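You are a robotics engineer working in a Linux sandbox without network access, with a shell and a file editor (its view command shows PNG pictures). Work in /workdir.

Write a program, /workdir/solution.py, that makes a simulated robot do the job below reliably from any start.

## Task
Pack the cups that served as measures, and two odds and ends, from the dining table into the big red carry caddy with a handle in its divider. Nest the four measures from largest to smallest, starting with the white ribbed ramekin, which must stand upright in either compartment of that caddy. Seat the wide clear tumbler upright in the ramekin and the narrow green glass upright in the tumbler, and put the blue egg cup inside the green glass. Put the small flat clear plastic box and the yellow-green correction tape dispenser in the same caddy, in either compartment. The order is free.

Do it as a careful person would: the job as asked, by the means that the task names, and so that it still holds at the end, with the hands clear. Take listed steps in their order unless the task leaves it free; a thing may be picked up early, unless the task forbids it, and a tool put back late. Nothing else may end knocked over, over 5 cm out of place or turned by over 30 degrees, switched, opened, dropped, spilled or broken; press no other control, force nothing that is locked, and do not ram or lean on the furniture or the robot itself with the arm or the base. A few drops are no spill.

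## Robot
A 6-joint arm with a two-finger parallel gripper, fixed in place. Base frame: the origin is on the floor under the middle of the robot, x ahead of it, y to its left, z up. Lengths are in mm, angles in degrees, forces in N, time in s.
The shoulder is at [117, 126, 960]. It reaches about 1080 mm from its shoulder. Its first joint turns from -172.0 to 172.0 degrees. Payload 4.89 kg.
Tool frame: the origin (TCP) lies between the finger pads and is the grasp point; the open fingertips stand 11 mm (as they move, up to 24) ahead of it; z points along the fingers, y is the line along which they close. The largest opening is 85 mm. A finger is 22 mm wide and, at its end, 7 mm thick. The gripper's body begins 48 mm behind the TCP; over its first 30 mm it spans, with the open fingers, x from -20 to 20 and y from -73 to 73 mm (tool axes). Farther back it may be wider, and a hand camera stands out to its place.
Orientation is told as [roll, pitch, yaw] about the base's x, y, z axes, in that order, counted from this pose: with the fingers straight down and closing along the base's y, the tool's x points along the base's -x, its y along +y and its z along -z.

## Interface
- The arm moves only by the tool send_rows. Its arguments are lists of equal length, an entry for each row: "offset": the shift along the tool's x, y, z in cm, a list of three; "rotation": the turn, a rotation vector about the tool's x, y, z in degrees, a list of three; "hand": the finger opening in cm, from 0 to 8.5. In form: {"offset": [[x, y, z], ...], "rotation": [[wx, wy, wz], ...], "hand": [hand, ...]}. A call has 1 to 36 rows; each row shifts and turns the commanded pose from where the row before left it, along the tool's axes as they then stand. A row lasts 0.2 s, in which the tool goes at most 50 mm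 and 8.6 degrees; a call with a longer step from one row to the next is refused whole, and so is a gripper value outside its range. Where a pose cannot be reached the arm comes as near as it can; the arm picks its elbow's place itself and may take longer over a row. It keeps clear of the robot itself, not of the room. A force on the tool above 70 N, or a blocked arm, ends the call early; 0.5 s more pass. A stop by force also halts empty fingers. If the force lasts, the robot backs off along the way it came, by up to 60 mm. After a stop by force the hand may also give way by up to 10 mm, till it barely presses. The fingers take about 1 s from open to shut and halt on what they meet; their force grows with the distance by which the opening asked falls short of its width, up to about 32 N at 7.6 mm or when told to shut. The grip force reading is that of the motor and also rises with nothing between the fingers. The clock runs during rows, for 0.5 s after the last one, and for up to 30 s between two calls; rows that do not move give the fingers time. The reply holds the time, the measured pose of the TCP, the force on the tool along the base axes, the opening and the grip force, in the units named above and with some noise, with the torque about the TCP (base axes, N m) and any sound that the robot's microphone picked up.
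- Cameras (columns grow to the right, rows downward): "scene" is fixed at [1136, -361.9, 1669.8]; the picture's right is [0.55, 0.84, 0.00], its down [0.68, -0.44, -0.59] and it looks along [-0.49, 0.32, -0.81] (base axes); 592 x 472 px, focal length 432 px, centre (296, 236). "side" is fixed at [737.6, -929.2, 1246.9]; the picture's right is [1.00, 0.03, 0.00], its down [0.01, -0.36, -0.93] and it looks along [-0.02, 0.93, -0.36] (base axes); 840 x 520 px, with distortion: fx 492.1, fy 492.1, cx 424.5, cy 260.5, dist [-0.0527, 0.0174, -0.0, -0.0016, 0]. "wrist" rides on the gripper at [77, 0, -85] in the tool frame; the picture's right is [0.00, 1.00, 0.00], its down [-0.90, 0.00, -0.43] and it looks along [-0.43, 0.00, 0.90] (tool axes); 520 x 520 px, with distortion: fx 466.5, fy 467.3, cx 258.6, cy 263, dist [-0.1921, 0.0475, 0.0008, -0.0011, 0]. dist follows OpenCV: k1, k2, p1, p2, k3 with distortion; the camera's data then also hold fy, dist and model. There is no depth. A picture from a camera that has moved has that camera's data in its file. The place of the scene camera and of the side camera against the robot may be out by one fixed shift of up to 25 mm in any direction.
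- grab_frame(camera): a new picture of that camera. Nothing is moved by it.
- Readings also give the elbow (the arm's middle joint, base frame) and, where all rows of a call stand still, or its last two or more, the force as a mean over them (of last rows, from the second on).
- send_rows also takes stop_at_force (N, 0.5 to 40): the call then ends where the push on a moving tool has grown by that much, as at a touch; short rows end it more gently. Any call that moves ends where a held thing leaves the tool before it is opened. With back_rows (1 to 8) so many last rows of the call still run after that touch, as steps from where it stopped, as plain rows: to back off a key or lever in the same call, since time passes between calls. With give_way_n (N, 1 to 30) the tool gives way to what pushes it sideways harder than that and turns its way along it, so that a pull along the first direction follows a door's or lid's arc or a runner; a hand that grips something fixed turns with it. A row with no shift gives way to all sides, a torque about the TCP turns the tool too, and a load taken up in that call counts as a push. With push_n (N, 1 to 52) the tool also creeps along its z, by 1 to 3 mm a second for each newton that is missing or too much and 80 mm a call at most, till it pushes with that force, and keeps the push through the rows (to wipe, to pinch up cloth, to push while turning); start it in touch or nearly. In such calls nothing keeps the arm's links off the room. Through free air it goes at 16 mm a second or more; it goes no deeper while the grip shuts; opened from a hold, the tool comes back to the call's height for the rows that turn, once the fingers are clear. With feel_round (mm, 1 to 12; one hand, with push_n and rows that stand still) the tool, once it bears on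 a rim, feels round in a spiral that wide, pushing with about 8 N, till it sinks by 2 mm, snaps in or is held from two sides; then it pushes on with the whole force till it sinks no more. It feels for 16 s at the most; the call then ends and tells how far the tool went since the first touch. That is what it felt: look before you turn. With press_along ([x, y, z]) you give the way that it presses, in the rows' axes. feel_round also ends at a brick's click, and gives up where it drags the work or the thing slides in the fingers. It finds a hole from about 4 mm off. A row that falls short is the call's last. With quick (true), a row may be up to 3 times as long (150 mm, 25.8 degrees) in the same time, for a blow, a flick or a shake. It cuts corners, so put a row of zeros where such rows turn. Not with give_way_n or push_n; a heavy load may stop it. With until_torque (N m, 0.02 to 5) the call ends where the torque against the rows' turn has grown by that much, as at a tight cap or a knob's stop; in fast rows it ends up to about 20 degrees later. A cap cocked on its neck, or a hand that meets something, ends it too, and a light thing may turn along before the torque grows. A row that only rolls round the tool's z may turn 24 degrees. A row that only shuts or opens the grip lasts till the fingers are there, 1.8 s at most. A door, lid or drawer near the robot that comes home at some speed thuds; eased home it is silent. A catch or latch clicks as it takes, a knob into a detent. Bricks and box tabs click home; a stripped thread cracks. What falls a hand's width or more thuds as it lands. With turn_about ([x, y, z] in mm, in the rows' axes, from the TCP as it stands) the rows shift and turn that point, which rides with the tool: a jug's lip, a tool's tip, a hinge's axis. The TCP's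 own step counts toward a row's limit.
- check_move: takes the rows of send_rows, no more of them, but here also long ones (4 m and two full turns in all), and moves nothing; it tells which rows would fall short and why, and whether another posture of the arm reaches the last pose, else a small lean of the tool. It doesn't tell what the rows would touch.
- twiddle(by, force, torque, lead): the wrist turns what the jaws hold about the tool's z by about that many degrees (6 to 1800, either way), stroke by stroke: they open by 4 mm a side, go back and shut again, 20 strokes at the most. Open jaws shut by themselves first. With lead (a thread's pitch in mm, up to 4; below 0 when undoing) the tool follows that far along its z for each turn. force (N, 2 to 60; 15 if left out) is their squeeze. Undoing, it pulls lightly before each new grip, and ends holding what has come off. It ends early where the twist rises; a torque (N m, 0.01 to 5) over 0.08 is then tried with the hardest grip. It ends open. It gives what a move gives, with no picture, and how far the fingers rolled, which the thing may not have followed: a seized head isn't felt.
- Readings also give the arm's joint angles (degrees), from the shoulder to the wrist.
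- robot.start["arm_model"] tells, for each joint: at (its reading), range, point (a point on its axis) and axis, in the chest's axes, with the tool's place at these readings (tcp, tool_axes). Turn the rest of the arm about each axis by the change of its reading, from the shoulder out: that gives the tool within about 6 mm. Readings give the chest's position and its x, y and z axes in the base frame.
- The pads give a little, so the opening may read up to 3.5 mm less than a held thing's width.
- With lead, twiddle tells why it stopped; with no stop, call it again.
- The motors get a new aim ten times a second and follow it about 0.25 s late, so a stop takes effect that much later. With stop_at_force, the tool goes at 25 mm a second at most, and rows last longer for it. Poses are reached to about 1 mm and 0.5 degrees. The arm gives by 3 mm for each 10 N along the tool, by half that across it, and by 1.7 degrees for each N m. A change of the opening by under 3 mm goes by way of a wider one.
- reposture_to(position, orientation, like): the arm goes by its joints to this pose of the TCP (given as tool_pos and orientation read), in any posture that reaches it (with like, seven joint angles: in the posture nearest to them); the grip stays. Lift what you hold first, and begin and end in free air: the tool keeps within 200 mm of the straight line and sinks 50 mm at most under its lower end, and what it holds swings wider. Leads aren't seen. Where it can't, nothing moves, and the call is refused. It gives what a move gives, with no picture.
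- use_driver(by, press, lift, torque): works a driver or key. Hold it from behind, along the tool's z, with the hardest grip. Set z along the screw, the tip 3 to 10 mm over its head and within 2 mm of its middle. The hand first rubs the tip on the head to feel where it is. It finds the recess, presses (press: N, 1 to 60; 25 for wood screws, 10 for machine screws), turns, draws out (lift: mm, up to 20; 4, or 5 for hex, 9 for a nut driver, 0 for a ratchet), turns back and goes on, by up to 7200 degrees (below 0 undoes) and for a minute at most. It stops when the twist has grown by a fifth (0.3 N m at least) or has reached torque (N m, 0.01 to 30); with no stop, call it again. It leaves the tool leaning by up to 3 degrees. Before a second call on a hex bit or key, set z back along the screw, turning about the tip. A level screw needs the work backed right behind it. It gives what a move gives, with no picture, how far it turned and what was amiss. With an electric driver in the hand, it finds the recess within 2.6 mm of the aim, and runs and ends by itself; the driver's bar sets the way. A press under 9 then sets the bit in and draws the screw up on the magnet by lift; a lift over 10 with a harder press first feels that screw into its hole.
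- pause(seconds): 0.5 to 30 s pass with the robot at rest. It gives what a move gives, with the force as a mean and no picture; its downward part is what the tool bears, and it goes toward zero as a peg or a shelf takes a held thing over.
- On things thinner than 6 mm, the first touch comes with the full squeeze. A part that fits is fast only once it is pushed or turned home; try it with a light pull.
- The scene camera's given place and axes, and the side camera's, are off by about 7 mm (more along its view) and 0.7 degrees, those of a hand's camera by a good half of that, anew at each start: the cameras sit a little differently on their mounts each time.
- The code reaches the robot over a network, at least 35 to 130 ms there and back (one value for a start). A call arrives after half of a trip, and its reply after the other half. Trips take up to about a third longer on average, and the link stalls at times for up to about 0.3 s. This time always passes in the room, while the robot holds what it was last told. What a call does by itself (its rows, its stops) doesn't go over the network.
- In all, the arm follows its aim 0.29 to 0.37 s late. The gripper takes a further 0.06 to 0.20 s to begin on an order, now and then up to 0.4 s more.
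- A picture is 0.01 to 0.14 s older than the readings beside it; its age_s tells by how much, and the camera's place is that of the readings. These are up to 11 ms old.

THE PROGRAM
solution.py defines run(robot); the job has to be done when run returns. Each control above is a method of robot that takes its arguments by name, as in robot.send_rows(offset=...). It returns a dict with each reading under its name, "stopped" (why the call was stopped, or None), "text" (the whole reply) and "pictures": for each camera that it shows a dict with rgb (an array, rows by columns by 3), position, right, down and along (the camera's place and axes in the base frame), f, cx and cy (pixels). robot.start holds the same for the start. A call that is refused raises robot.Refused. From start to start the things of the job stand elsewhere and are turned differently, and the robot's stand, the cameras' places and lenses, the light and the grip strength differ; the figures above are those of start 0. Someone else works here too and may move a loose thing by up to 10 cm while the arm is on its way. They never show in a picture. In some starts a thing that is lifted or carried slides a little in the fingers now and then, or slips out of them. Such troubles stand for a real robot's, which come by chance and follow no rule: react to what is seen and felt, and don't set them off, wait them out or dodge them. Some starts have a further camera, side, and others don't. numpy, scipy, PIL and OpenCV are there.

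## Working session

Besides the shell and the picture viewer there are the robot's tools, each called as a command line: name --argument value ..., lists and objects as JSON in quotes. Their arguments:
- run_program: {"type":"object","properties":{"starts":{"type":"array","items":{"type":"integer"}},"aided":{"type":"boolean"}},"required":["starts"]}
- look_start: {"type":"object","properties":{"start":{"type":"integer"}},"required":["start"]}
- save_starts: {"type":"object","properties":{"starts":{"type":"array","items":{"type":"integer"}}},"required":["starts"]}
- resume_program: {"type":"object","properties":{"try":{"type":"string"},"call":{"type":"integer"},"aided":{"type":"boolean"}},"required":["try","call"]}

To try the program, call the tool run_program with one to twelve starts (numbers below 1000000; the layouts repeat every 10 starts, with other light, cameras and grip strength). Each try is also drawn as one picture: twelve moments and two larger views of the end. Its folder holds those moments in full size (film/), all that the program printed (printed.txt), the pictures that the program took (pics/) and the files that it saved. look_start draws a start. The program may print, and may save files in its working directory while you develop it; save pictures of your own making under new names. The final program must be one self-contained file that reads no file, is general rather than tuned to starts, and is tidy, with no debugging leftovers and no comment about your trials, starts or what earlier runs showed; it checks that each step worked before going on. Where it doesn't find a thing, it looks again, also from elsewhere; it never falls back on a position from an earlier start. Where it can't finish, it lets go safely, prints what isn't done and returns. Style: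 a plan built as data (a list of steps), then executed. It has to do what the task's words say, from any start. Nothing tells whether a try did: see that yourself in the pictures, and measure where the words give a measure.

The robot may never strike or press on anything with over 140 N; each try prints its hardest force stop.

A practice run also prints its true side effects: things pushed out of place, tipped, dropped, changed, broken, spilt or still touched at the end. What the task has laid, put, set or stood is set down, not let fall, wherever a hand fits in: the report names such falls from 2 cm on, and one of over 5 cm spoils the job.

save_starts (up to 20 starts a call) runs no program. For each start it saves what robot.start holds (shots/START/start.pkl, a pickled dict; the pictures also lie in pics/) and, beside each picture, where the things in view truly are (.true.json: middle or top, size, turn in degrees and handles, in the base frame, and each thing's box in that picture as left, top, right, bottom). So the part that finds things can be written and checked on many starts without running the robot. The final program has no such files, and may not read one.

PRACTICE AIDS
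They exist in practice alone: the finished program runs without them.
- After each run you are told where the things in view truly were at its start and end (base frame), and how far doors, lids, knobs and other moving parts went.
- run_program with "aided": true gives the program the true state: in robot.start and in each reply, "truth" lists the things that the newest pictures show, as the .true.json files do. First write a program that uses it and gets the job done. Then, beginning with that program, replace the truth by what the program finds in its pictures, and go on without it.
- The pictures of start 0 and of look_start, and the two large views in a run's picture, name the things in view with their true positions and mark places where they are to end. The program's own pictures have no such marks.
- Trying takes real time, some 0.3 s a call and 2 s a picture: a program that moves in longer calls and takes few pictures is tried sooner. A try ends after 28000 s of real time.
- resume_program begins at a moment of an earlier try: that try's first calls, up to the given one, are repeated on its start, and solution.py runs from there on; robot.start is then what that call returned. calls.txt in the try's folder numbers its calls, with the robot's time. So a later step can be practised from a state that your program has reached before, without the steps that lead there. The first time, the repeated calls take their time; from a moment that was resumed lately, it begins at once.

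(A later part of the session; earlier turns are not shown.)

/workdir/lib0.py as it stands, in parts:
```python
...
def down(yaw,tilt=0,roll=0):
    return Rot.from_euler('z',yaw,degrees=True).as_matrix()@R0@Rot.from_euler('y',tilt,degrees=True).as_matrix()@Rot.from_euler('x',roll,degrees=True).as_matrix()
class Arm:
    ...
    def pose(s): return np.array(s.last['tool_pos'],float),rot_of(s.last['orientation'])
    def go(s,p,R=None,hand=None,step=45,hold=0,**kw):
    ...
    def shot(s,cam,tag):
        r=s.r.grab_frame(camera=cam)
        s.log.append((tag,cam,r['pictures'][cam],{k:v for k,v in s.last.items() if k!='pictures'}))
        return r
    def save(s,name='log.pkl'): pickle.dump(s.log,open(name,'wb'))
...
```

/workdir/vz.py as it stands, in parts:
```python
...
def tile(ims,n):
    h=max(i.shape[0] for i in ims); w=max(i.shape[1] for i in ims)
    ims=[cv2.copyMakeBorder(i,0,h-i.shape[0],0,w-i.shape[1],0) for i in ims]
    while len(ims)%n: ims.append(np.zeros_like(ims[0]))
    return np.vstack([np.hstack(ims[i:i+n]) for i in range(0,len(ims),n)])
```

```bash
cd /workdir; grep -v torque runs/005_start0/printed.txt | sed 's/^go .*-> //' | cut -c1-190 | awk '/##/||/stopped/{if(p)print p; p=""; print; next}{p=$0}' | head -75
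```

```text
[661.0, -169.0, 820.1] [0.8, 0.3, 105.1] F [0.1, -1.1, 6.4] w 6.5 31.5 t 11.0 None
   ## ram_grip ramekin [622.0, -178.0, 795.0] tilt 2 [770.0, 821.0]
[661.9, -169.4, 878.1] [-0.1, -0.1, 105.0] F [0.0, 0.0, -1.8] w 5.9 30.8 t 13.3 None
   ## ram_lift ramekin [623.0, -178.0, 852.0] tilt 4 [825.0, 879.0]
[810.7, 1.1, 1099.3] [0.0, -0.1, 104.9] F [0.6, 0.2, -2.0] w 5.9 30.8 t 17.2 None
[816.6, 3.0, 894.3] [-1.0, -3.7, 105.2] F [-0.7, -1.0, 5.8] w 5.9 31.2 t 19.9 stopped in row 10: the force on the tool passed its limit at 79 N (the readings are from after the stop); the co
   ## ram_low ramekin [777.0, -4.0, 868.0] tilt 7 [838.0, 897.0]
[816.4, 3.4, 894.4] [-0.9, -3.7, 105.3] F [-1.4, -1.1, -0.4] w 5.9 31.1 t 21.1 stopped in row 2: the force on the tool changed by as much as was asked; the commanded pose now lies on the row
   ## ram_touch ramekin [777.0, -4.0, 868.0] tilt 7 [838.0, 897.0]
[811.0, 0.6, 1049.2] [-0.3, 0.4, 104.8] F [-0.4, 0.1, 0.5] w 24.8 0.0 t 27.2 None
   ## ram_done ramekin [824.0, -14.0, 797.0] tilt 0 [774.0, 821.0]
   ## ram_done carry caddy [744.0, 49.0, 876.0] tilt 0 [770.0, 982.0]
[758.9, -198.5, 890.4] [-0.5, -9.5, 90.1] F [0.2, -0.6, -0.4] w 85.1 0.0 t 34.5 None
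   ## tum_hover tumbler [760.0, -200.0, 816.0] tilt 0 [770.0, 862.0]
[760.4, -199.6, 847.1] [-0.5, -9.5, 90.1] F [-0.2, -0.3, -0.1] w 79.3 31.6 t 39.9 None
   ## tum_grip tumbler [760.0, -200.0, 816.0] tilt 0 [770.0, 862.0]
[759.8, -199.3, 907.8] [-0.5, -9.5, 90.1] F [0.3, 0.2, -3.3] w 79.3 31.5 t 42.3 None
   ## tum_lift tumbler [760.0, -200.0, 877.0] tilt 0 [831.0, 923.0]
[823.3, -11.8, 979.5] [-0.5, -9.5, 90.1] F [-0.5, 0.3, -2.2] w 79.3 32.2 t 47.8 None
   ## tum_above tumbler [823.0, -12.0, 948.0] tilt 0 [902.0, 994.0]
[821.8, -12.6, 909.9] [-0.5, -9.5, 90.1] F [0.0, -0.3, -2.3] w 79.3 32.1 t 49.5 None
   ## tum_low tumbler [822.0, -13.0, 879.0] tilt 0 [833.0, 925.0]
[824.3, -14.4, 859.4] [-0.4, -9.5, 90.1] F [-0.2, -0.9, -1.6] w 79.3 31.9 t 52.8 stopped in row 12: the force on the tool changed by as much as was asked; the commanded pose now lies on the 
   ## tum_touch tumbler [824.0, -14.0, 828.0] tilt 0 [782.0, 874.0]
[823.6, -13.9, 1050.3] [0.0, -9.8, 90.0] F [1.2, 0.4, 0.0] w 85.1 0.1 t 58.7 None
   ## tum_done ramekin [824.0, -14.0, 797.0] tilt 0 [774.0, 821.0]
   ## tum_done tumbler [824.0, -14.0, 828.0] tilt 0 [782.0, 874.0]
[936.1, -362.4, 929.9] [0.0, -19.9, -22.1] F [0.0, -0.1, -0.3] w 85.1 0.0 t 65.2 None
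   ## gl_hover water glass [937.0, -361.0, 835.0] tilt 0 [770.0, 900.0]
[935.4, -361.6, 883.3] [-0.1, -19.9, -22.0] F [-0.5, 1.4, -0.9] w 66.5 31.1 t 70.5 None
   ## gl_grip water glass [937.0, -362.0, 835.0] tilt 1 [770.0, 901.0]
[935.8, -361.5, 943.5] [0.0, -19.9, -22.1] F [-0.5, 0.8, -2.6] w 66.5 31.6 t 72.9 None
   ## gl_lift water glass [937.0, -361.0, 895.0] tilt 1 [830.0, 961.0]
[823.2, -13.7, 1006.1] [0.1, -19.9, 89.8] F [-0.2, -0.3, -3.6] w 66.5 30.7 t 81.2 None
   ## gl_low water glass [822.0, -12.0, 958.0] tilt 1 [892.0, 1024.0]
[823.6, -14.4, 925.8] [0.2, -19.9, 89.8] F [0.2, -0.2, -2.5] w 66.5 31.4 t 83.3 None
[822.8, -14.0, 907.7] [0.1, -19.9, 89.8] F [-0.1, 0.5, -0.2] w 66.5 31.0 t 85.2 stopped in row 6: the force on the tool changed by as much as was asked; the commanded pose now lies on the ro
   ## gl_touch water glass [822.0, -13.0, 860.0] tilt 1 [794.0, 925.0]
[823.2, -15.3, 1080.7] [0.1, -19.9, 89.8] F [0.4, 0.7, -0.5] w 85.4 0.1 t 91.3 None
   ## gl_done ramekin [824.0, -14.0, 797.0] tilt 0 [774.0, 821.0]
   ## gl_done tumbler [824.0, -14.0, 828.0] tilt 0 [782.0, 874.0]
   ## gl_done water glass [822.0, -13.0, 859.0] tilt 0 [794.0, 925.0]
[652.5, -322.0, 887.8] [0.0, 0.0, 90.2] F [0.2, -0.2, -0.6] w 0.0 23.8 t 96.9 None
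   ## egg_hover egg cup [650.0, -320.0, 801.0] tilt 0 [770.0, 832.0]
[651.5, -320.3, 843.6] [0.0, 0.0, 90.2] F [-0.3, 0.2, -0.5] w 12.0 0.0 t 101.8 None
   ## egg_grip12 egg cup [650.0, -320.0, 801.0] tilt 1 [770.0, 832.0]
[651.5, -320.3, 843.8] [-0.1, 0.1, 90.2] F [-0.4, -0.5, 0.8] w 20.2 0.0 t 103.7 None
   ## egg_grip20 egg cup [651.0, -320.0, 801.0] tilt 1 [770.0, 833.0]
[651.5, -320.3, 843.6] [-0.1, 0.1, 90.2] F [-0.5, 0.0, -0.3] w 28.8 0.1 t 105.8 None
   ## egg_grip28 egg cup [651.0, -319.0, 801.0] tilt 1 [770.0, 833.0]
[651.5, -320.3, 843.6] [-0.1, 0.1, 90.2] F [0.2, 0.0, 0.0] w 42.6 0.1 t 107.8 None
   ## egg_grip40 egg cup [651.0, -317.0, 802.0] tilt 4 [769.0, 835.0]
[651.8, -321.2, 903.7] [0.3, -0.1, 90.2] F [-0.1, 0.1, 0.0] w 40.5 0.1 t 110.1 None
   ## egg_lift egg cup [602.0, -283.0, 793.0] tilt 86 [756.0, 830.0]
[822.9, -13.1, 1015.3] [0.1, -0.3, 90.2] F [-0.4, 0.5, -0.4] w 40.5 0.0 t 116.0 None
   ## egg_low egg cup [602.0, -283.0, 793.0] tilt 86 [756.0, 830.0]
[822.7, -13.1, 940.8] [0.1, -0.3, 90.2] F [-0.3, 0.6, 1.9] w 40.5 0.7 t 120.2 stopped in row 17: the force on the tool changed by as much as was asked; the commanded pose now lies on the row
   ## egg_touch water glass [822.0, -13.0, 859.0] tilt 0 [794.0, 925.0]
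   ## egg_touch egg cup [602.0, -283.0, 793.0] tilt 86 [756.0, 830.0]
[822.3, -13.9, 942.8] [0.1, -0.3, 90.2] F [-0.4, 0.3, -0.7] w 0.1 22.2 t 123.7 None
   ## egg_rel egg cup [602.0, -283.0, 793.0] tilt 86 [756.0, 830.0]
[822.2, -15.2, 1078.2] [-0.3, 0.0, 90.2] F [-0.2, -0.8, 0.5] w 0.1 21.9 t 127.4 None
   ## egg_done ramekin [824.0, -14.0, 797.0] tilt 0 [774.0, 821.0]
   ## egg_done tumbler [824.0, -14.0, 828.0] tilt 0 [782.0, 874.0]
   ## egg_done water glass [822.0, -13.0, 859.0] tilt 0 [794.0, 925.0]
   ## egg_done egg cup [602.0, -283.0, 793.0] tilt 86 [756.0, 830.0]
```

```bash
cd /workdir; python3 -c "
from vz import *
L=pickle.load(open('runs/005_start0/log.pkl','rb'))
D={t:(p,r) for t,c,p,r in L if c=='wrist'}
ims=[]
for t in 'ram_lift ram_low tum_hover tum_lift tum_above tum_done gl_lift gl_low gl_done egg_hover egg_grip28 egg_grip40'.split():
    im=cv2.resize(D[t][0]['rgb'][:,:,::-1],(390,390),interpolation=cv2.INTER_AREA); cv2.putText(im,t,(5,20),0,.6,(0,255,255),2); ims.append(im)
cv2.imwrite('v/a.png',tile(ims,4))
"
```

```text
(no output)
```

View /workdir/v/a.png

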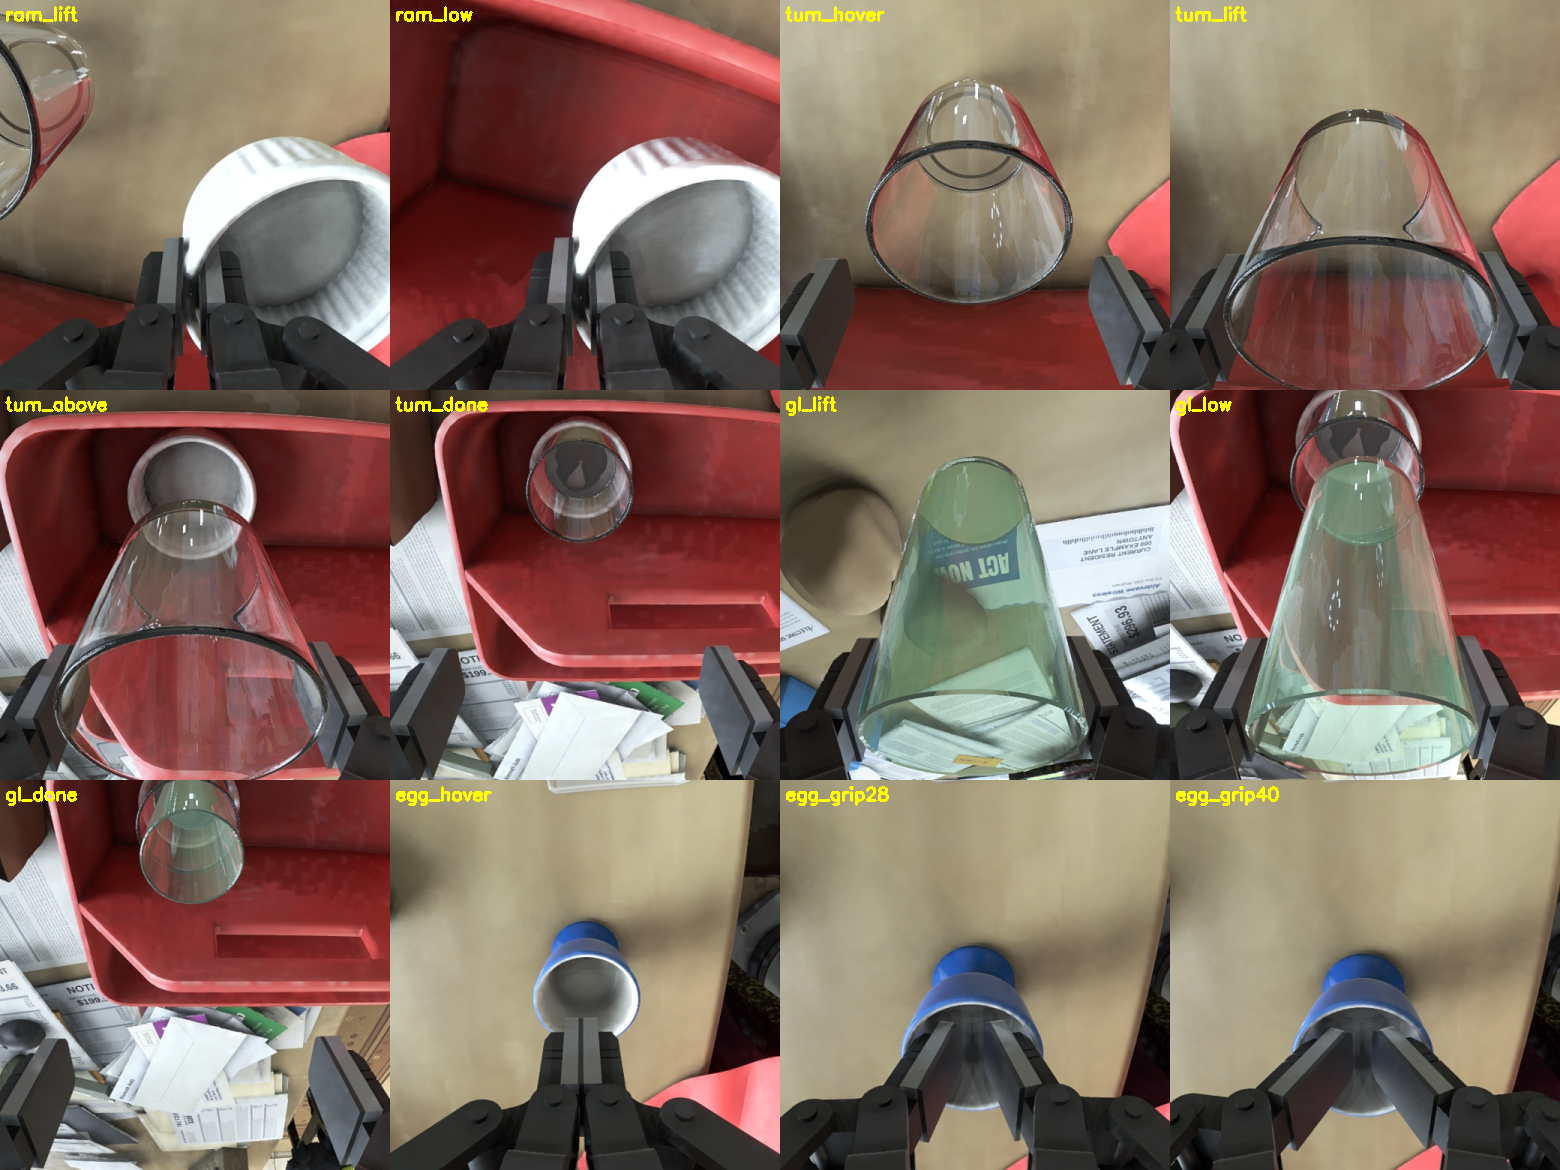

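```bash
cd /workdir; cat > exp1.py <<'E'
def run(robot):
    a=Arm(robot)
    T={t['name']:t for t in robot.start['truth']}
    def see(name,tag):
        r=a.shot('wrist',tag); tt=r['truth']
        for t in tt:
            if t['name'] in name: print('   ##',tag,t['name'],t['centre'],'tilt',t['tilt'],t['foot_top_z'],a.last['tool_pos'],a.last['gripper_width'],a.last['wrist_force']); T[t['name']]=t
    def over(p,R,z=1100,hand=None):
        a.go([a.p[0],a.p[1],max(a.p[2],z)]); a.go([p[0],p[1],z],R,hand=hand)
    R=down(90); over([650,-320],R,hand=5); a.go([650,-320,880]); see(['egg cup'],'first')
    for depth,w in [(18,16),(18,20),(18,25),(12,18),(12,22),(12,26),(7,24),(7,28),(7,32),(24,20)]:
        p=np.array(T['egg cup']['centre']); p[2]=832+24-depth
        a.go([p[0],p[1],870],hand=4,hold=1); e=a.pose()[0]-[p[0],p[1],870]; p[:2]-=e[:2]
        a.go(p,step=10,hold=1,stop_at_force=5)
        a.go(a.p,hand=w,hold=3); see(['egg cup'],f'd{depth}w{w} grip')
        p=a.p.copy()
        a.go(p+[0,0,8],step=4,hold=3); see(['egg cup'],f'd{depth}w{w} lift')
        if T['egg cup']['centre'][2]>806:
            a.go(p+[40,0,8],step=40);a.go(p+[0,40,8],step=40);a.go(p+[0,0,8],step=40,hold=10); see(['egg cup'],f'd{depth}w{w} shake')
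        a.go(p,step=4); a.go(p,hand=4,hold=3); a.go(p+[0,0,35],step=15); see(['egg cup'],f'd{depth}w{w} rel')
    a.save()
E
cat lib0.py exp1.py | sed "s/^        print('go'.*/        if l['stopped']: print(l['stopped'])/" > solution.py
```

```text
(no output)
```

run_program --starts '[0]' --aided true

```text
start 0: the program ran to its end; ended at 176 s after 140 calls; force stops 0; side effects: none; picture: runs/006_start0/film.png
truly, at the start (base frame, mm): ramekin middle [621.0, -180.0, 795.0], turned 179.0 degrees; carry caddy middle [741.0, 50.0, 876.0], turned 0.0 degrees; tumbler middle [760.0, -200.0, 816.0], turned 180.0 degrees; water glass middle [937.0, -361.0, 835.0], turned 154.0 degrees; egg cup middle [650.0, -320.0, 801.0], turned 180.0 degrees; clear clip box middle [635.0, -437.0, 781.0], turned -175.0 degrees; correction tape middle [809.0, -370.0, 792.0], turned -32.0 degrees
truly, at the end (base frame, mm): ramekin middle [621.0, -180.0, 795.0], turned 179.0 degrees; carry caddy middle [741.0, 50.0, 876.0], turned 0.0 degrees; tumbler middle [760.0, -200.0, 816.0], turned 180.0 degrees; water glass middle [937.0, -361.0, 835.0], turned 154.0 degrees; egg cup middle [666.0, -318.0, 801.0], turned 179.0 degrees; clear clip box middle [635.0, -437.0, 781.0], turned -175.0 degrees; correction tape middle [809.0, -370.0, 792.0], turned -32.0 degrees; plum sweater middle [412.0, -166.0, 722.0], turned 95.0 degrees; stapled statement middle [694.0, -633.0, 772.0], turned -178.0 degrees; crumpled paper bag middle [957.0, -476.0, 808.0], turned -180.0 degrees; envelope middle [659.0, -657.0, 780.0], turned -93.0 degrees; envelope middle [691.0, -661.0, 786.0], turned -92.0 degrees; envelope middle [722.0, -665.0, 787.0], turned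 -92.0 degrees; catalog middle [738.0, -662.0, 776.0], turned 178.0 degrees; envelope middle [754.0, -670.0, 787.0], turned -93.0 degrees; envelope middle [779.0, -674.0, 788.0], turned -93.0 degrees
0] tilt 1 [777.0, 840.0] [649.1, -316.7, 852.3] 22.2 [0.1, -0.4, -0.7]
   ## d12w22 shake egg cup [649.0, -317.0, 809.0] tilt 1 [778.0, 841.0] [648.9, -316.8, 853.0] 22.2 [1.4, 0.6, -1.2]
   ## d12w22 rel egg cup [650.0, -317.0, 801.0] tilt 0 [770.0, 832.0] [648.8, -317.3, 880.0] 3.3 [-0.3, -0.2, -0.5]
   ## d12w26 grip egg cup [650.0, -316.0, 801.0] tilt 1 [770.0, 833.0] [650.3, -316.6, 844.8] 27.1 [-0.3, -0.1, 0.2]
   ## d12w26 lift egg cup [650.0, -316.0, 810.0] tilt 1 [778.0, 841.0] [650.9, -316.9, 853.0] 27.1 [-0.4, 0.1, -0.4]
   ## d12w26 shake egg cup [648.0, -317.0, 809.0] tilt 1 [777.0, 841.0] [648.7, -317.6, 852.3] 27.1 [0.1, -0.2, -1.0]
   ## d12w26 rel egg cup [650.0, -317.0, 801.0] tilt 0 [770.0, 832.0] [650.5, -316.7, 878.7] 4.0 [-0.6, -0.4, 0.1]
   ## d7w24 grip egg cup [650.0, -317.0, 801.0] tilt 0 [770.0, 832.0] [649.8, -317.7, 849.5] 23.8 [-0.1, -0.1, 0.3]
   ## d7w24 lift egg cup [650.0, -317.0, 801.0] tilt 0 [770.0, 832.0] [649.9, -317.4, 857.3] 23.8 [0.6, -0.7, -0.2]
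   ## d7w24 rel egg cup [660.0, -318.0, 801.0] tilt 0 [770.0, 832.0] [651.2, -317.6, 879.4] 3.6 [-0.7, -0.1, -0.5]
   ## d7w28 grip egg cup [659.0, -318.0, 801.0] tilt 0 [770.0, 832.0] [658.8, -318.0, 850.0] 27.4 [0.2, 0.1, 1.3]
   ## d7w28 lift egg cup [659.0, -318.0, 808.0] tilt 0 [777.0, 839.0] [658.5, -317.7, 856.9] 27.4 [0.0, 0.1, -1.0]
   ## d7w28 shake egg cup [659.0, -316.0, 808.0] tilt 0 [777.0, 839.0] [658.7, -315.7, 856.8] 27.4 [1.1, 0.0, -0.5]
   ## d7w28 rel egg cup [667.0, -317.0, 801.0] tilt 0 [770.0, 832.0] [659.3, -317.2, 884.1] 4.1 [0.2, -0.5, 0.0]
   ## d7w32 grip egg cup [667.0, -317.0, 801.0] tilt 0 [770.0, 832.0] [667.0, -316.9, 849.6] 33.1 [0.1, 1.2, 1.6]
   ## d7w32 lift egg cup [667.0, -317.0, 809.0] tilt 0 [778.0, 840.0] [666.8, -316.6, 857.4] 33.1 [0.9, 0.3, -0.8]
   ## d7w32 shake egg cup [666.0, -317.0, 808.0] tilt 0 [777.0, 840.0] [665.9, -316.9, 856.9] 32.9 [0.2, -0.5, -1.4]
   ## d7w32 rel egg cup [666.0, -317.0, 801.0] tilt 0 [770.0, 832.0] [666.3, -316.2, 884.3] 3.3 [-0.3, -0.2, 0.1]
   ## d24w20 grip egg cup [666.0, -317.0, 801.0] tilt 0 [770.0, 832.0] [666.2, -317.1, 832.2] 18.0 [0.1, -1.3, 1.9]
   ## d24w20 lift egg cup [666.0, -317.0, 808.0] tilt 0 [777.0, 839.0] [665.9, -317.4, 839.4] 18.8 [0.3, 1.0, -0.3]
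   ## d24w20 shake egg cup [666.0, -317.0, 808.0] tilt 0 [777.0, 839.0] [665.9, -317.3, 839.4] 18.8 [0.2, -0.7, -0.4]
   ## d24w20 rel egg cup [666.0, -318.0, 801.0] tilt 0 [770.0, 832.0] [666.1, -317.6, 867.5] 3.3 [-0.9, 0.1, 0.6]
```

```bash
cd /workdir; head -22 runs/006_start0/printed.txt | cut -c7-; python3 -c "
from vz import *
L=pickle.load(open('runs/006_start0/log.pkl','rb'))
ims=[]
for t,c,p,r in L:
  if 'lift' in t:
    im=p['rgb'][190:520,100:420,::-1].copy(); cv2.putText(im,t,(5,20),0,.6,(0,255,255),2); ims.append(im)
cv2.imwrite('v/a.png',tile(ims,5))
"
```

```text
first egg cup [650.0, -320.0, 801.0] tilt 0 [770.0, 832.0] [651.2, -320.2, 878.6] 4.6 [-0.2, 0.2, -0.5]
d18w16 grip egg cup [650.0, -320.0, 801.0] tilt 0 [770.0, 832.0] [650.4, -320.0, 837.5] 15.7 [-0.5, 0.1, 0.8]
d18w16 lift egg cup [650.0, -320.0, 809.0] tilt 0 [778.0, 841.0] [650.3, -319.8, 845.5] 15.7 [-0.7, 0.3, -1.5]
d18w16 shake egg cup [650.0, -318.0, 810.0] tilt 1 [778.0, 841.0] [650.4, -318.6, 845.9] 15.7 [0.6, 0.2, -0.6]
d18w16 rel egg cup [650.0, -318.0, 801.0] tilt 0 [770.0, 832.0] [650.2, -320.3, 872.9] 4.4 [0.3, -0.1, -0.7]
d18w20 grip egg cup [650.0, -318.0, 801.0] tilt 0 [770.0, 832.0] [649.4, -317.5, 839.3] 19.5 [-0.7, -0.4, 1.0]
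d18w20 lift egg cup [650.0, -318.0, 808.0] tilt 0 [777.0, 839.0] [649.2, -317.5, 846.1] 19.5 [0.2, -0.8, -1.2]
d18w20 shake egg cup [651.0, -317.0, 808.0] tilt 0 [777.0, 839.0] [650.9, -317.0, 846.2] 19.5 [-0.4, 0.4, -0.9]
d18w20 rel egg cup [651.0, -318.0, 801.0] tilt 0 [770.0, 832.0] [649.2, -316.8, 873.2] 4.5 [0.2, 0.2, -0.1]
d18w25 grip egg cup [651.0, -317.0, 801.0] tilt 1 [770.0, 833.0] [651.5, -317.0, 839.1] 25.4 [-0.3, -1.0, 0.2]
d18w25 lift egg cup [650.0, -318.0, 809.0] tilt 1 [777.0, 840.0] [650.8, -317.7, 846.6] 25.8 [-0.2, -0.1, -0.7]
d18w25 shake egg cup [651.0, -319.0, 808.0] tilt 1 [776.0, 839.0] [651.0, -318.9, 845.7] 25.8 [-0.1, -0.5, -1.3]
d18w25 rel egg cup [650.0, -318.0, 801.0] tilt 0 [770.0, 832.0] [650.4, -318.3, 872.8] 4.3 [-0.3, 0.3, 0.1]
d12w18 grip egg cup [650.0, -318.0, 801.0] tilt 0 [770.0, 832.0] [649.5, -317.9, 844.6] 18.6 [1.0, -0.8, 0.8]
d12w18 lift egg cup [650.0, -318.0, 808.0] tilt 0 [777.0, 839.0] [649.7, -317.8, 851.7] 18.6 [-0.6, 0.7, -0.8]
d12w18 shake egg cup [651.0, -317.0, 808.0] tilt 0 [777.0, 839.0] [651.2, -317.1, 851.3] 18.6 [-1.6, -0.9, -0.6]
d12w18 rel egg cup [650.0, -317.0, 801.0] tilt 0 [770.0, 832.0] [650.3, -318.2, 880.3] 3.9 [-0.1, -0.5, 0.2]
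d12w22 grip egg cup [650.0, -317.0, 801.0] tilt 1 [770.0, 833.0] [649.0, -316.8, 845.5] 22.2 [0.2, 0.7, 1.1]
d12w22 lift egg cup [650.0, -317.0, 808.0] tilt 1 [777.0, 840.0] [649.1, -316.7, 852.3] 22.2 [0.1, -0.4, -0.7]
d12w22 shake egg cup [649.0, -317.0, 809.0] tilt 1 [778.0, 841.0] [648.9, -316.8, 853.0] 22.2 [1.4, 0.6, -1.2]
d12w22 rel egg cup [650.0, -317.0, 801.0] tilt 0 [770.0, 832.0] [648.8, -317.3, 880.0] 3.3 [-0.3, -0.2, -0.5]
d12w26 grip egg cup [650.0, -316.0, 801.0] tilt 1 [770.0, 833.0] [650.3, -316.6, 844.8] 27.1 [-0.3, -0.1, 0.2]
```

View /workdir/v/a.png

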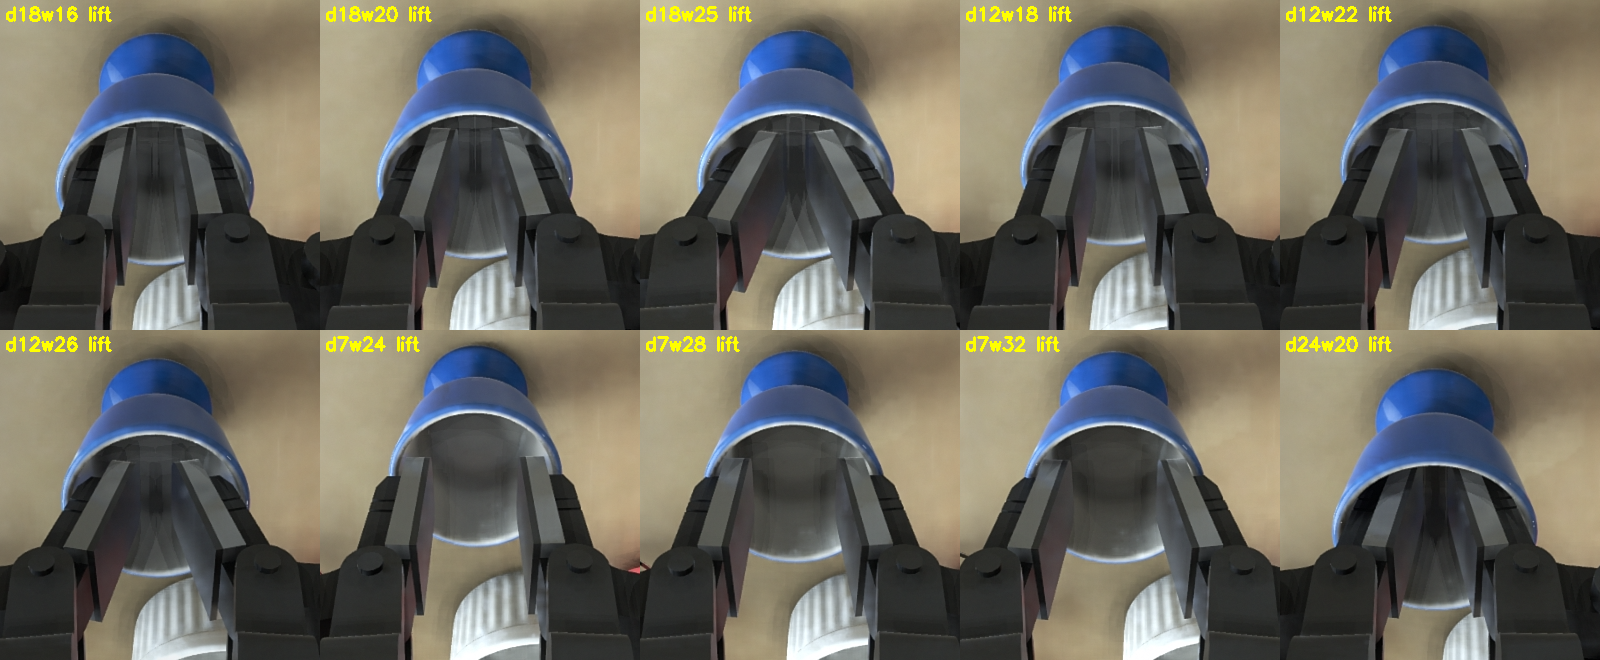

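```bash
cd /workdir; cat > exp1.py <<'E'
def run(robot):
    a=Arm(robot)
    T={t['name']:t for t in robot.start['truth']}
    def see(name,tag):
        r=a.shot('wrist',tag); tt=r['truth']
        for t in tt:
            if t['name'] in name: print('   ##',tag,t['name'],t['centre'],'tilt',t['tilt'],t['foot_top_z'],a.last['tool_pos'],a.last['gripper_width'],a.last['wrist_force']); T[t['name']]=t
    def over(p,R,z=1000,hand=None):
        a.go([a.p[0],a.p[1],max(a.p[2],z)]); a.go([p[0],p[1],z],R,hand=hand)
    def exact(p):
        p=np.array(p,float); a.go(p,hold=1)
        for i in range(3):
            e=a.pose()[0]-p; print('err',e)
            if np.abs(e[:2]).max()<.5: break
            a.go(a.p-e,hold=1)
    R=down(0); over([650,-320],R,hand=5); a.go([650,-320,880]); see(['egg cup'],'first')
    depth,w=11,17
    p=np.array(T['egg cup']['centre']); exact([p[0],p[1],870])
    a.go(a.p-[0,0,870-(832+24-depth)],step=10,hold=1,stop_at_force=5)
    a.go(a.p,hand=w,hold=3); see(['egg cup'],f'grip')
    a.go(a.p+[0,0,30],step=10,hold=1); see(['egg cup'],f'lift')
    q=np.array(T['water glass']['centre']); over(q,R); exact([q[0],q[1],985]); see(['egg cup','water glass'],'above')
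    a.go(a.p-[0,0,70],step=5,stop_at_force=3); see(['egg cup','water glass'],'mid')
    a.go(a.p-[0,0,50],step=2,stop_at_force=2); see(['egg cup','water glass'],'touch')
    a.go(a.p+[0,0,1],hold=1);see(['egg cup','water glass'],'touch')
    a.go(a.p,hand=3,hold=4); see(['egg cup','water glass'],'rel'); print(a.last['text'])
    a.go(a.p-[0,0,30],step=2,stop_at_force=2); see(['egg cup','water glass'],'touch2')
    a.go(a.p+[0,0,80],step=20); see(['egg cup','water glass'],'done')
    a.save()
E
cat lib0.py exp1.py | sed "s/^        print('go'.*/        if l['stopped']: print(l['stopped'])/" > solution.py
```

```text
(no output)
```

run_program --starts '[6]' --aided true

```text
start 6: the program ran to its end; ended at 34 s after 29 calls; force stops 0; side effects: none; picture: runs/007_start6/film.png
truly, at the start (base frame, mm): ramekin middle [621.0, -180.0, 795.0], turned 179.0 degrees; carry caddy middle [741.0, 50.0, 876.0], turned 0.0 degrees; tumbler middle [760.0, -200.0, 816.0], turned 180.0 degrees; water glass middle [815.0, -417.0, 835.0], turned 118.0 degrees; egg cup middle [650.0, -320.0, 801.0], turned 180.0 degrees; clear clip box middle [635.0, -438.0, 781.0], turned -175.0 degrees; correction tape middle [915.0, -361.0, 792.0], turned 117.0 degrees
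truly, at the end (base frame, mm): ramekin middle [621.0, -180.0, 795.0], turned 179.0 degrees; carry caddy middle [741.0, 50.0, 876.0], turned 0.0 degrees; tumbler middle [760.0, -200.0, 816.0], turned 180.0 degrees; water glass middle [815.0, -417.0, 835.0], turned 118.0 degrees; egg cup middle [650.0, -320.0, 801.0], turned -180.0 degrees; clear clip box middle [635.0, -438.0, 781.0], turned -175.0 degrees; correction tape middle [915.0, -361.0, 792.0], turned 117.0 degrees; crumpled paper bag middle [957.0, -477.0, 808.0], turned 180.0 degrees; coin purse middle [1073.0, -457.0, 792.0], turned -150.0 degrees; envelope middle [779.0, -674.0, 788.0], turned -93.0 degrees; stapled statement middle [694.0, -633.0, 772.0], turned -178.0 degrees; envelope middle [753.0, -670.0, 787.0], turned -93.0 degrees; envelope middle [815.0, -679.0, 788.0], turned -98.0 degrees; envelope middle [1060.0, -343.0, 772.0], turned -100.0 degrees; catalog middle [738.0, -663.0, 776.0], turned 178.0 degrees; envelope middle [722.0, -666.0, 787.0], turned -92.0 degrees
 [-1.0, 0.6, -0.2]
   ## lift egg cup [650.0, -320.0, 801.0] tilt 0 [770.0, 832.0] [650.5, -319.8, 875.4] 16.6 [-0.7, -0.3, 0.1]
err [-2.7 -0.3  0.8]
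err [1.  0.3 0. ]
err [ 0.1 -0.5 -0.1]
   ## above water glass [815.0, -417.0, 835.0] tilt 0 [770.0, 900.0] [815.9, -416.7, 985.1] 16.6 [0.8, -0.1, 0.6]
   ## above egg cup [650.0, -320.0, 801.0] tilt 0 [770.0, 832.0] [815.9, -416.7, 985.1] 16.6 [0.8, -0.1, 0.6]
   ## mid water glass [815.0, -417.0, 835.0] tilt 0 [770.0, 900.0] [816.8, -417.1, 914.2] 16.6 [-0.2, 0.4, -0.1]
   ## mid egg cup [650.0, -320.0, 801.0] tilt 0 [770.0, 832.0] [816.8, -417.1, 914.2] 16.6 [-0.2, 0.4, -0.1]
stopped in row 18: the force on the tool changed by as much as was asked; the commanded pose now lies on the row's line, as far along as the tool got
   ## touch water glass [815.0, -417.0, 835.0] tilt 0 [770.0, 900.0] [816.4, -416.4, 883.6] 16.6 [0.3, 0.5, 0.2]
   ## touch egg cup [650.0, -320.0, 801.0] tilt 0 [770.0, 832.0] [816.4, -416.4, 883.6] 16.6 [0.3, 0.5, 0.2]
   ## touch water glass [815.0, -417.0, 835.0] tilt 0 [770.0, 900.0] [816.5, -416.5, 884.4] 16.6 [0.5, -0.4, -0.2]
   ## touch egg cup [650.0, -320.0, 801.0] tilt 0 [770.0, 832.0] [816.5, -416.5, 884.4] 16.6 [0.5, -0.4, -0.2]
   ## rel water glass [815.0, -417.0, 835.0] tilt 0 [770.0, 900.0] [816.5, -416.5, 884.4] 2.1 [-0.3, 0.3, 0.3]
   ## rel egg cup [650.0, -320.0, 801.0] tilt 0 [770.0, 832.0] [816.5, -416.5, 884.4] 2.1 [-0.3, 0.3, 0.3]
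time_s: 30.9
tool_pos: [816.5, -416.5, 884.4]
orientation: [-0.1, -0.2, 0.0]
wrist_force: [-0.3, 0.3, 0.3]
mean force: [0.16, 0.05, 0.13]
wrist_torque: [0.0, -0.03, 0.02]
gripper_width: 2.1
finger_force: 0.0
joint angles: [-37.8, 58.9, 0.0, 39.0, 98.1, 90.0, -37.7]
elbow: [354.3, -218.3, 1180.5]
joints allow a turn about the tool's z of: [210.0, -130.0]
chest position: [0.1, 0.1, 960.2]
chest axes: [[1.0, 0.0, 0.0], [0.0, 1.0, 0.0], [0.0, 0.0, 1.0]]
stopped in row 5: the force on the tool changed by as much as was asked; the commanded pose now lies on the row's line, as far along as the tool got
   ## touch2 water glass [815.0, -417.0, 835.0] tilt 0 [770.0, 900.0] [816.9, -415.7, 879.8] 2.1 [-0.9, 0.0, 0.4]
   ## touch2 egg cup [650.0, -320.0, 801.0] tilt 0 [770.0, 832.0] [816.9, -415.7, 879.8] 2.1 [-0.9, 0.0, 0.4]
   ## done water glass [815.0, -417.0, 835.0] tilt 0 [770.0, 900.0] [817.1, -415.9, 959.1] 2.1 [-0.1, 0.1, -0.6]
   ## done egg cup [650.0, -320.0, 801.0] tilt 0 [770.0, 832.0] [817.1, -415.9, 959.1] 2.1 [-0.1, 0.1, -0.6]
```

```bash
cd /workdir; cat runs/007_start6/printed.txt | cut -c1-200 | head -32
```

```text
   ## first egg cup [650.0, -320.0, 801.0] tilt 0 [770.0, 832.0] [649.8, -319.8, 881.1] 4.8 [0.3, -0.3, 0.0]
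err [0.  0.2 1.5]
   ## grip egg cup [650.0, -320.0, 801.0] tilt 1 [770.0, 832.0] [650.0, -319.6, 845.8] 16.6 [-1.0, 0.6, -0.2]
   ## lift egg cup [650.0, -320.0, 801.0] tilt 0 [770.0, 832.0] [650.5, -319.8, 875.4] 16.6 [-0.7, -0.3, 0.1]
err [-2.7 -0.3  0.8]
err [1.  0.3 0. ]
err [ 0.1 -0.5 -0.1]
   ## above water glass [815.0, -417.0, 835.0] tilt 0 [770.0, 900.0] [815.9, -416.7, 985.1] 16.6 [0.8, -0.1, 0.6]
   ## above egg cup [650.0, -320.0, 801.0] tilt 0 [770.0, 832.0] [815.9, -416.7, 985.1] 16.6 [0.8, -0.1, 0.6]
   ## mid water glass [815.0, -417.0, 835.0] tilt 0 [770.0, 900.0] [816.8, -417.1, 914.2] 16.6 [-0.2, 0.4, -0.1]
   ## mid egg cup [650.0, -320.0, 801.0] tilt 0 [770.0, 832.0] [816.8, -417.1, 914.2] 16.6 [-0.2, 0.4, -0.1]
stopped in row 18: the force on the tool changed by as much as was asked; the commanded pose now lies on the row's line, as far along as the tool got
   ## touch water glass [815.0, -417.0, 835.0] tilt 0 [770.0, 900.0] [816.4, -416.4, 883.6] 16.6 [0.3, 0.5, 0.2]
   ## touch egg cup [650.0, -320.0, 801.0] tilt 0 [770.0, 832.0] [816.4, -416.4, 883.6] 16.6 [0.3, 0.5, 0.2]
   ## touch water glass [815.0, -417.0, 835.0] tilt 0 [770.0, 900.0] [816.5, -416.5, 884.4] 16.6 [0.5, -0.4, -0.2]
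   ## touch egg cup [650.0, -320.0, 801.0] tilt 0 [770.0, 832.0] [816.5, -416.5, 884.4] 16.6 [0.5, -0.4, -0.2]
   ## rel water glass [815.0, -417.0, 835.0] tilt 0 [770.0, 900.0] [816.5, -416.5, 884.4] 2.1 [-0.3, 0.3, 0.3]
   ## rel egg cup [650.0, -320.0, 801.0] tilt 0 [770.0, 832.0] [816.5, -416.5, 884.4] 2.1 [-0.3, 0.3, 0.3]
time_s: 30.9
tool_pos: [816.5, -416.5, 884.4]
orientation: [-0.1, -0.2, 0.0]
wrist_force: [-0.3, 0.3, 0.3]
mean force: [0.16, 0.05, 0.13]
wrist_torque: [0.0, -0.03, 0.02]
gripper_width: 2.1
finger_force: 0.0
joint angles: [-37.8, 58.9, 0.0, 39.0, 98.1, 90.0, -37.7]
elbow: [354.3, -218.3, 1180.5]
joints allow a turn about the tool's z of: [210.0, -130.0]
chest position: [0.1, 0.1, 960.2]
chest axes: [[1.0, 0.0, 0.0], [0.0, 1.0, 0.0], [0.0, 0.0, 1.0]]
stopped in row 5: the force on the tool changed by as much as was asked; the commanded pose now lies on the row's line, as far along as the tool got
```

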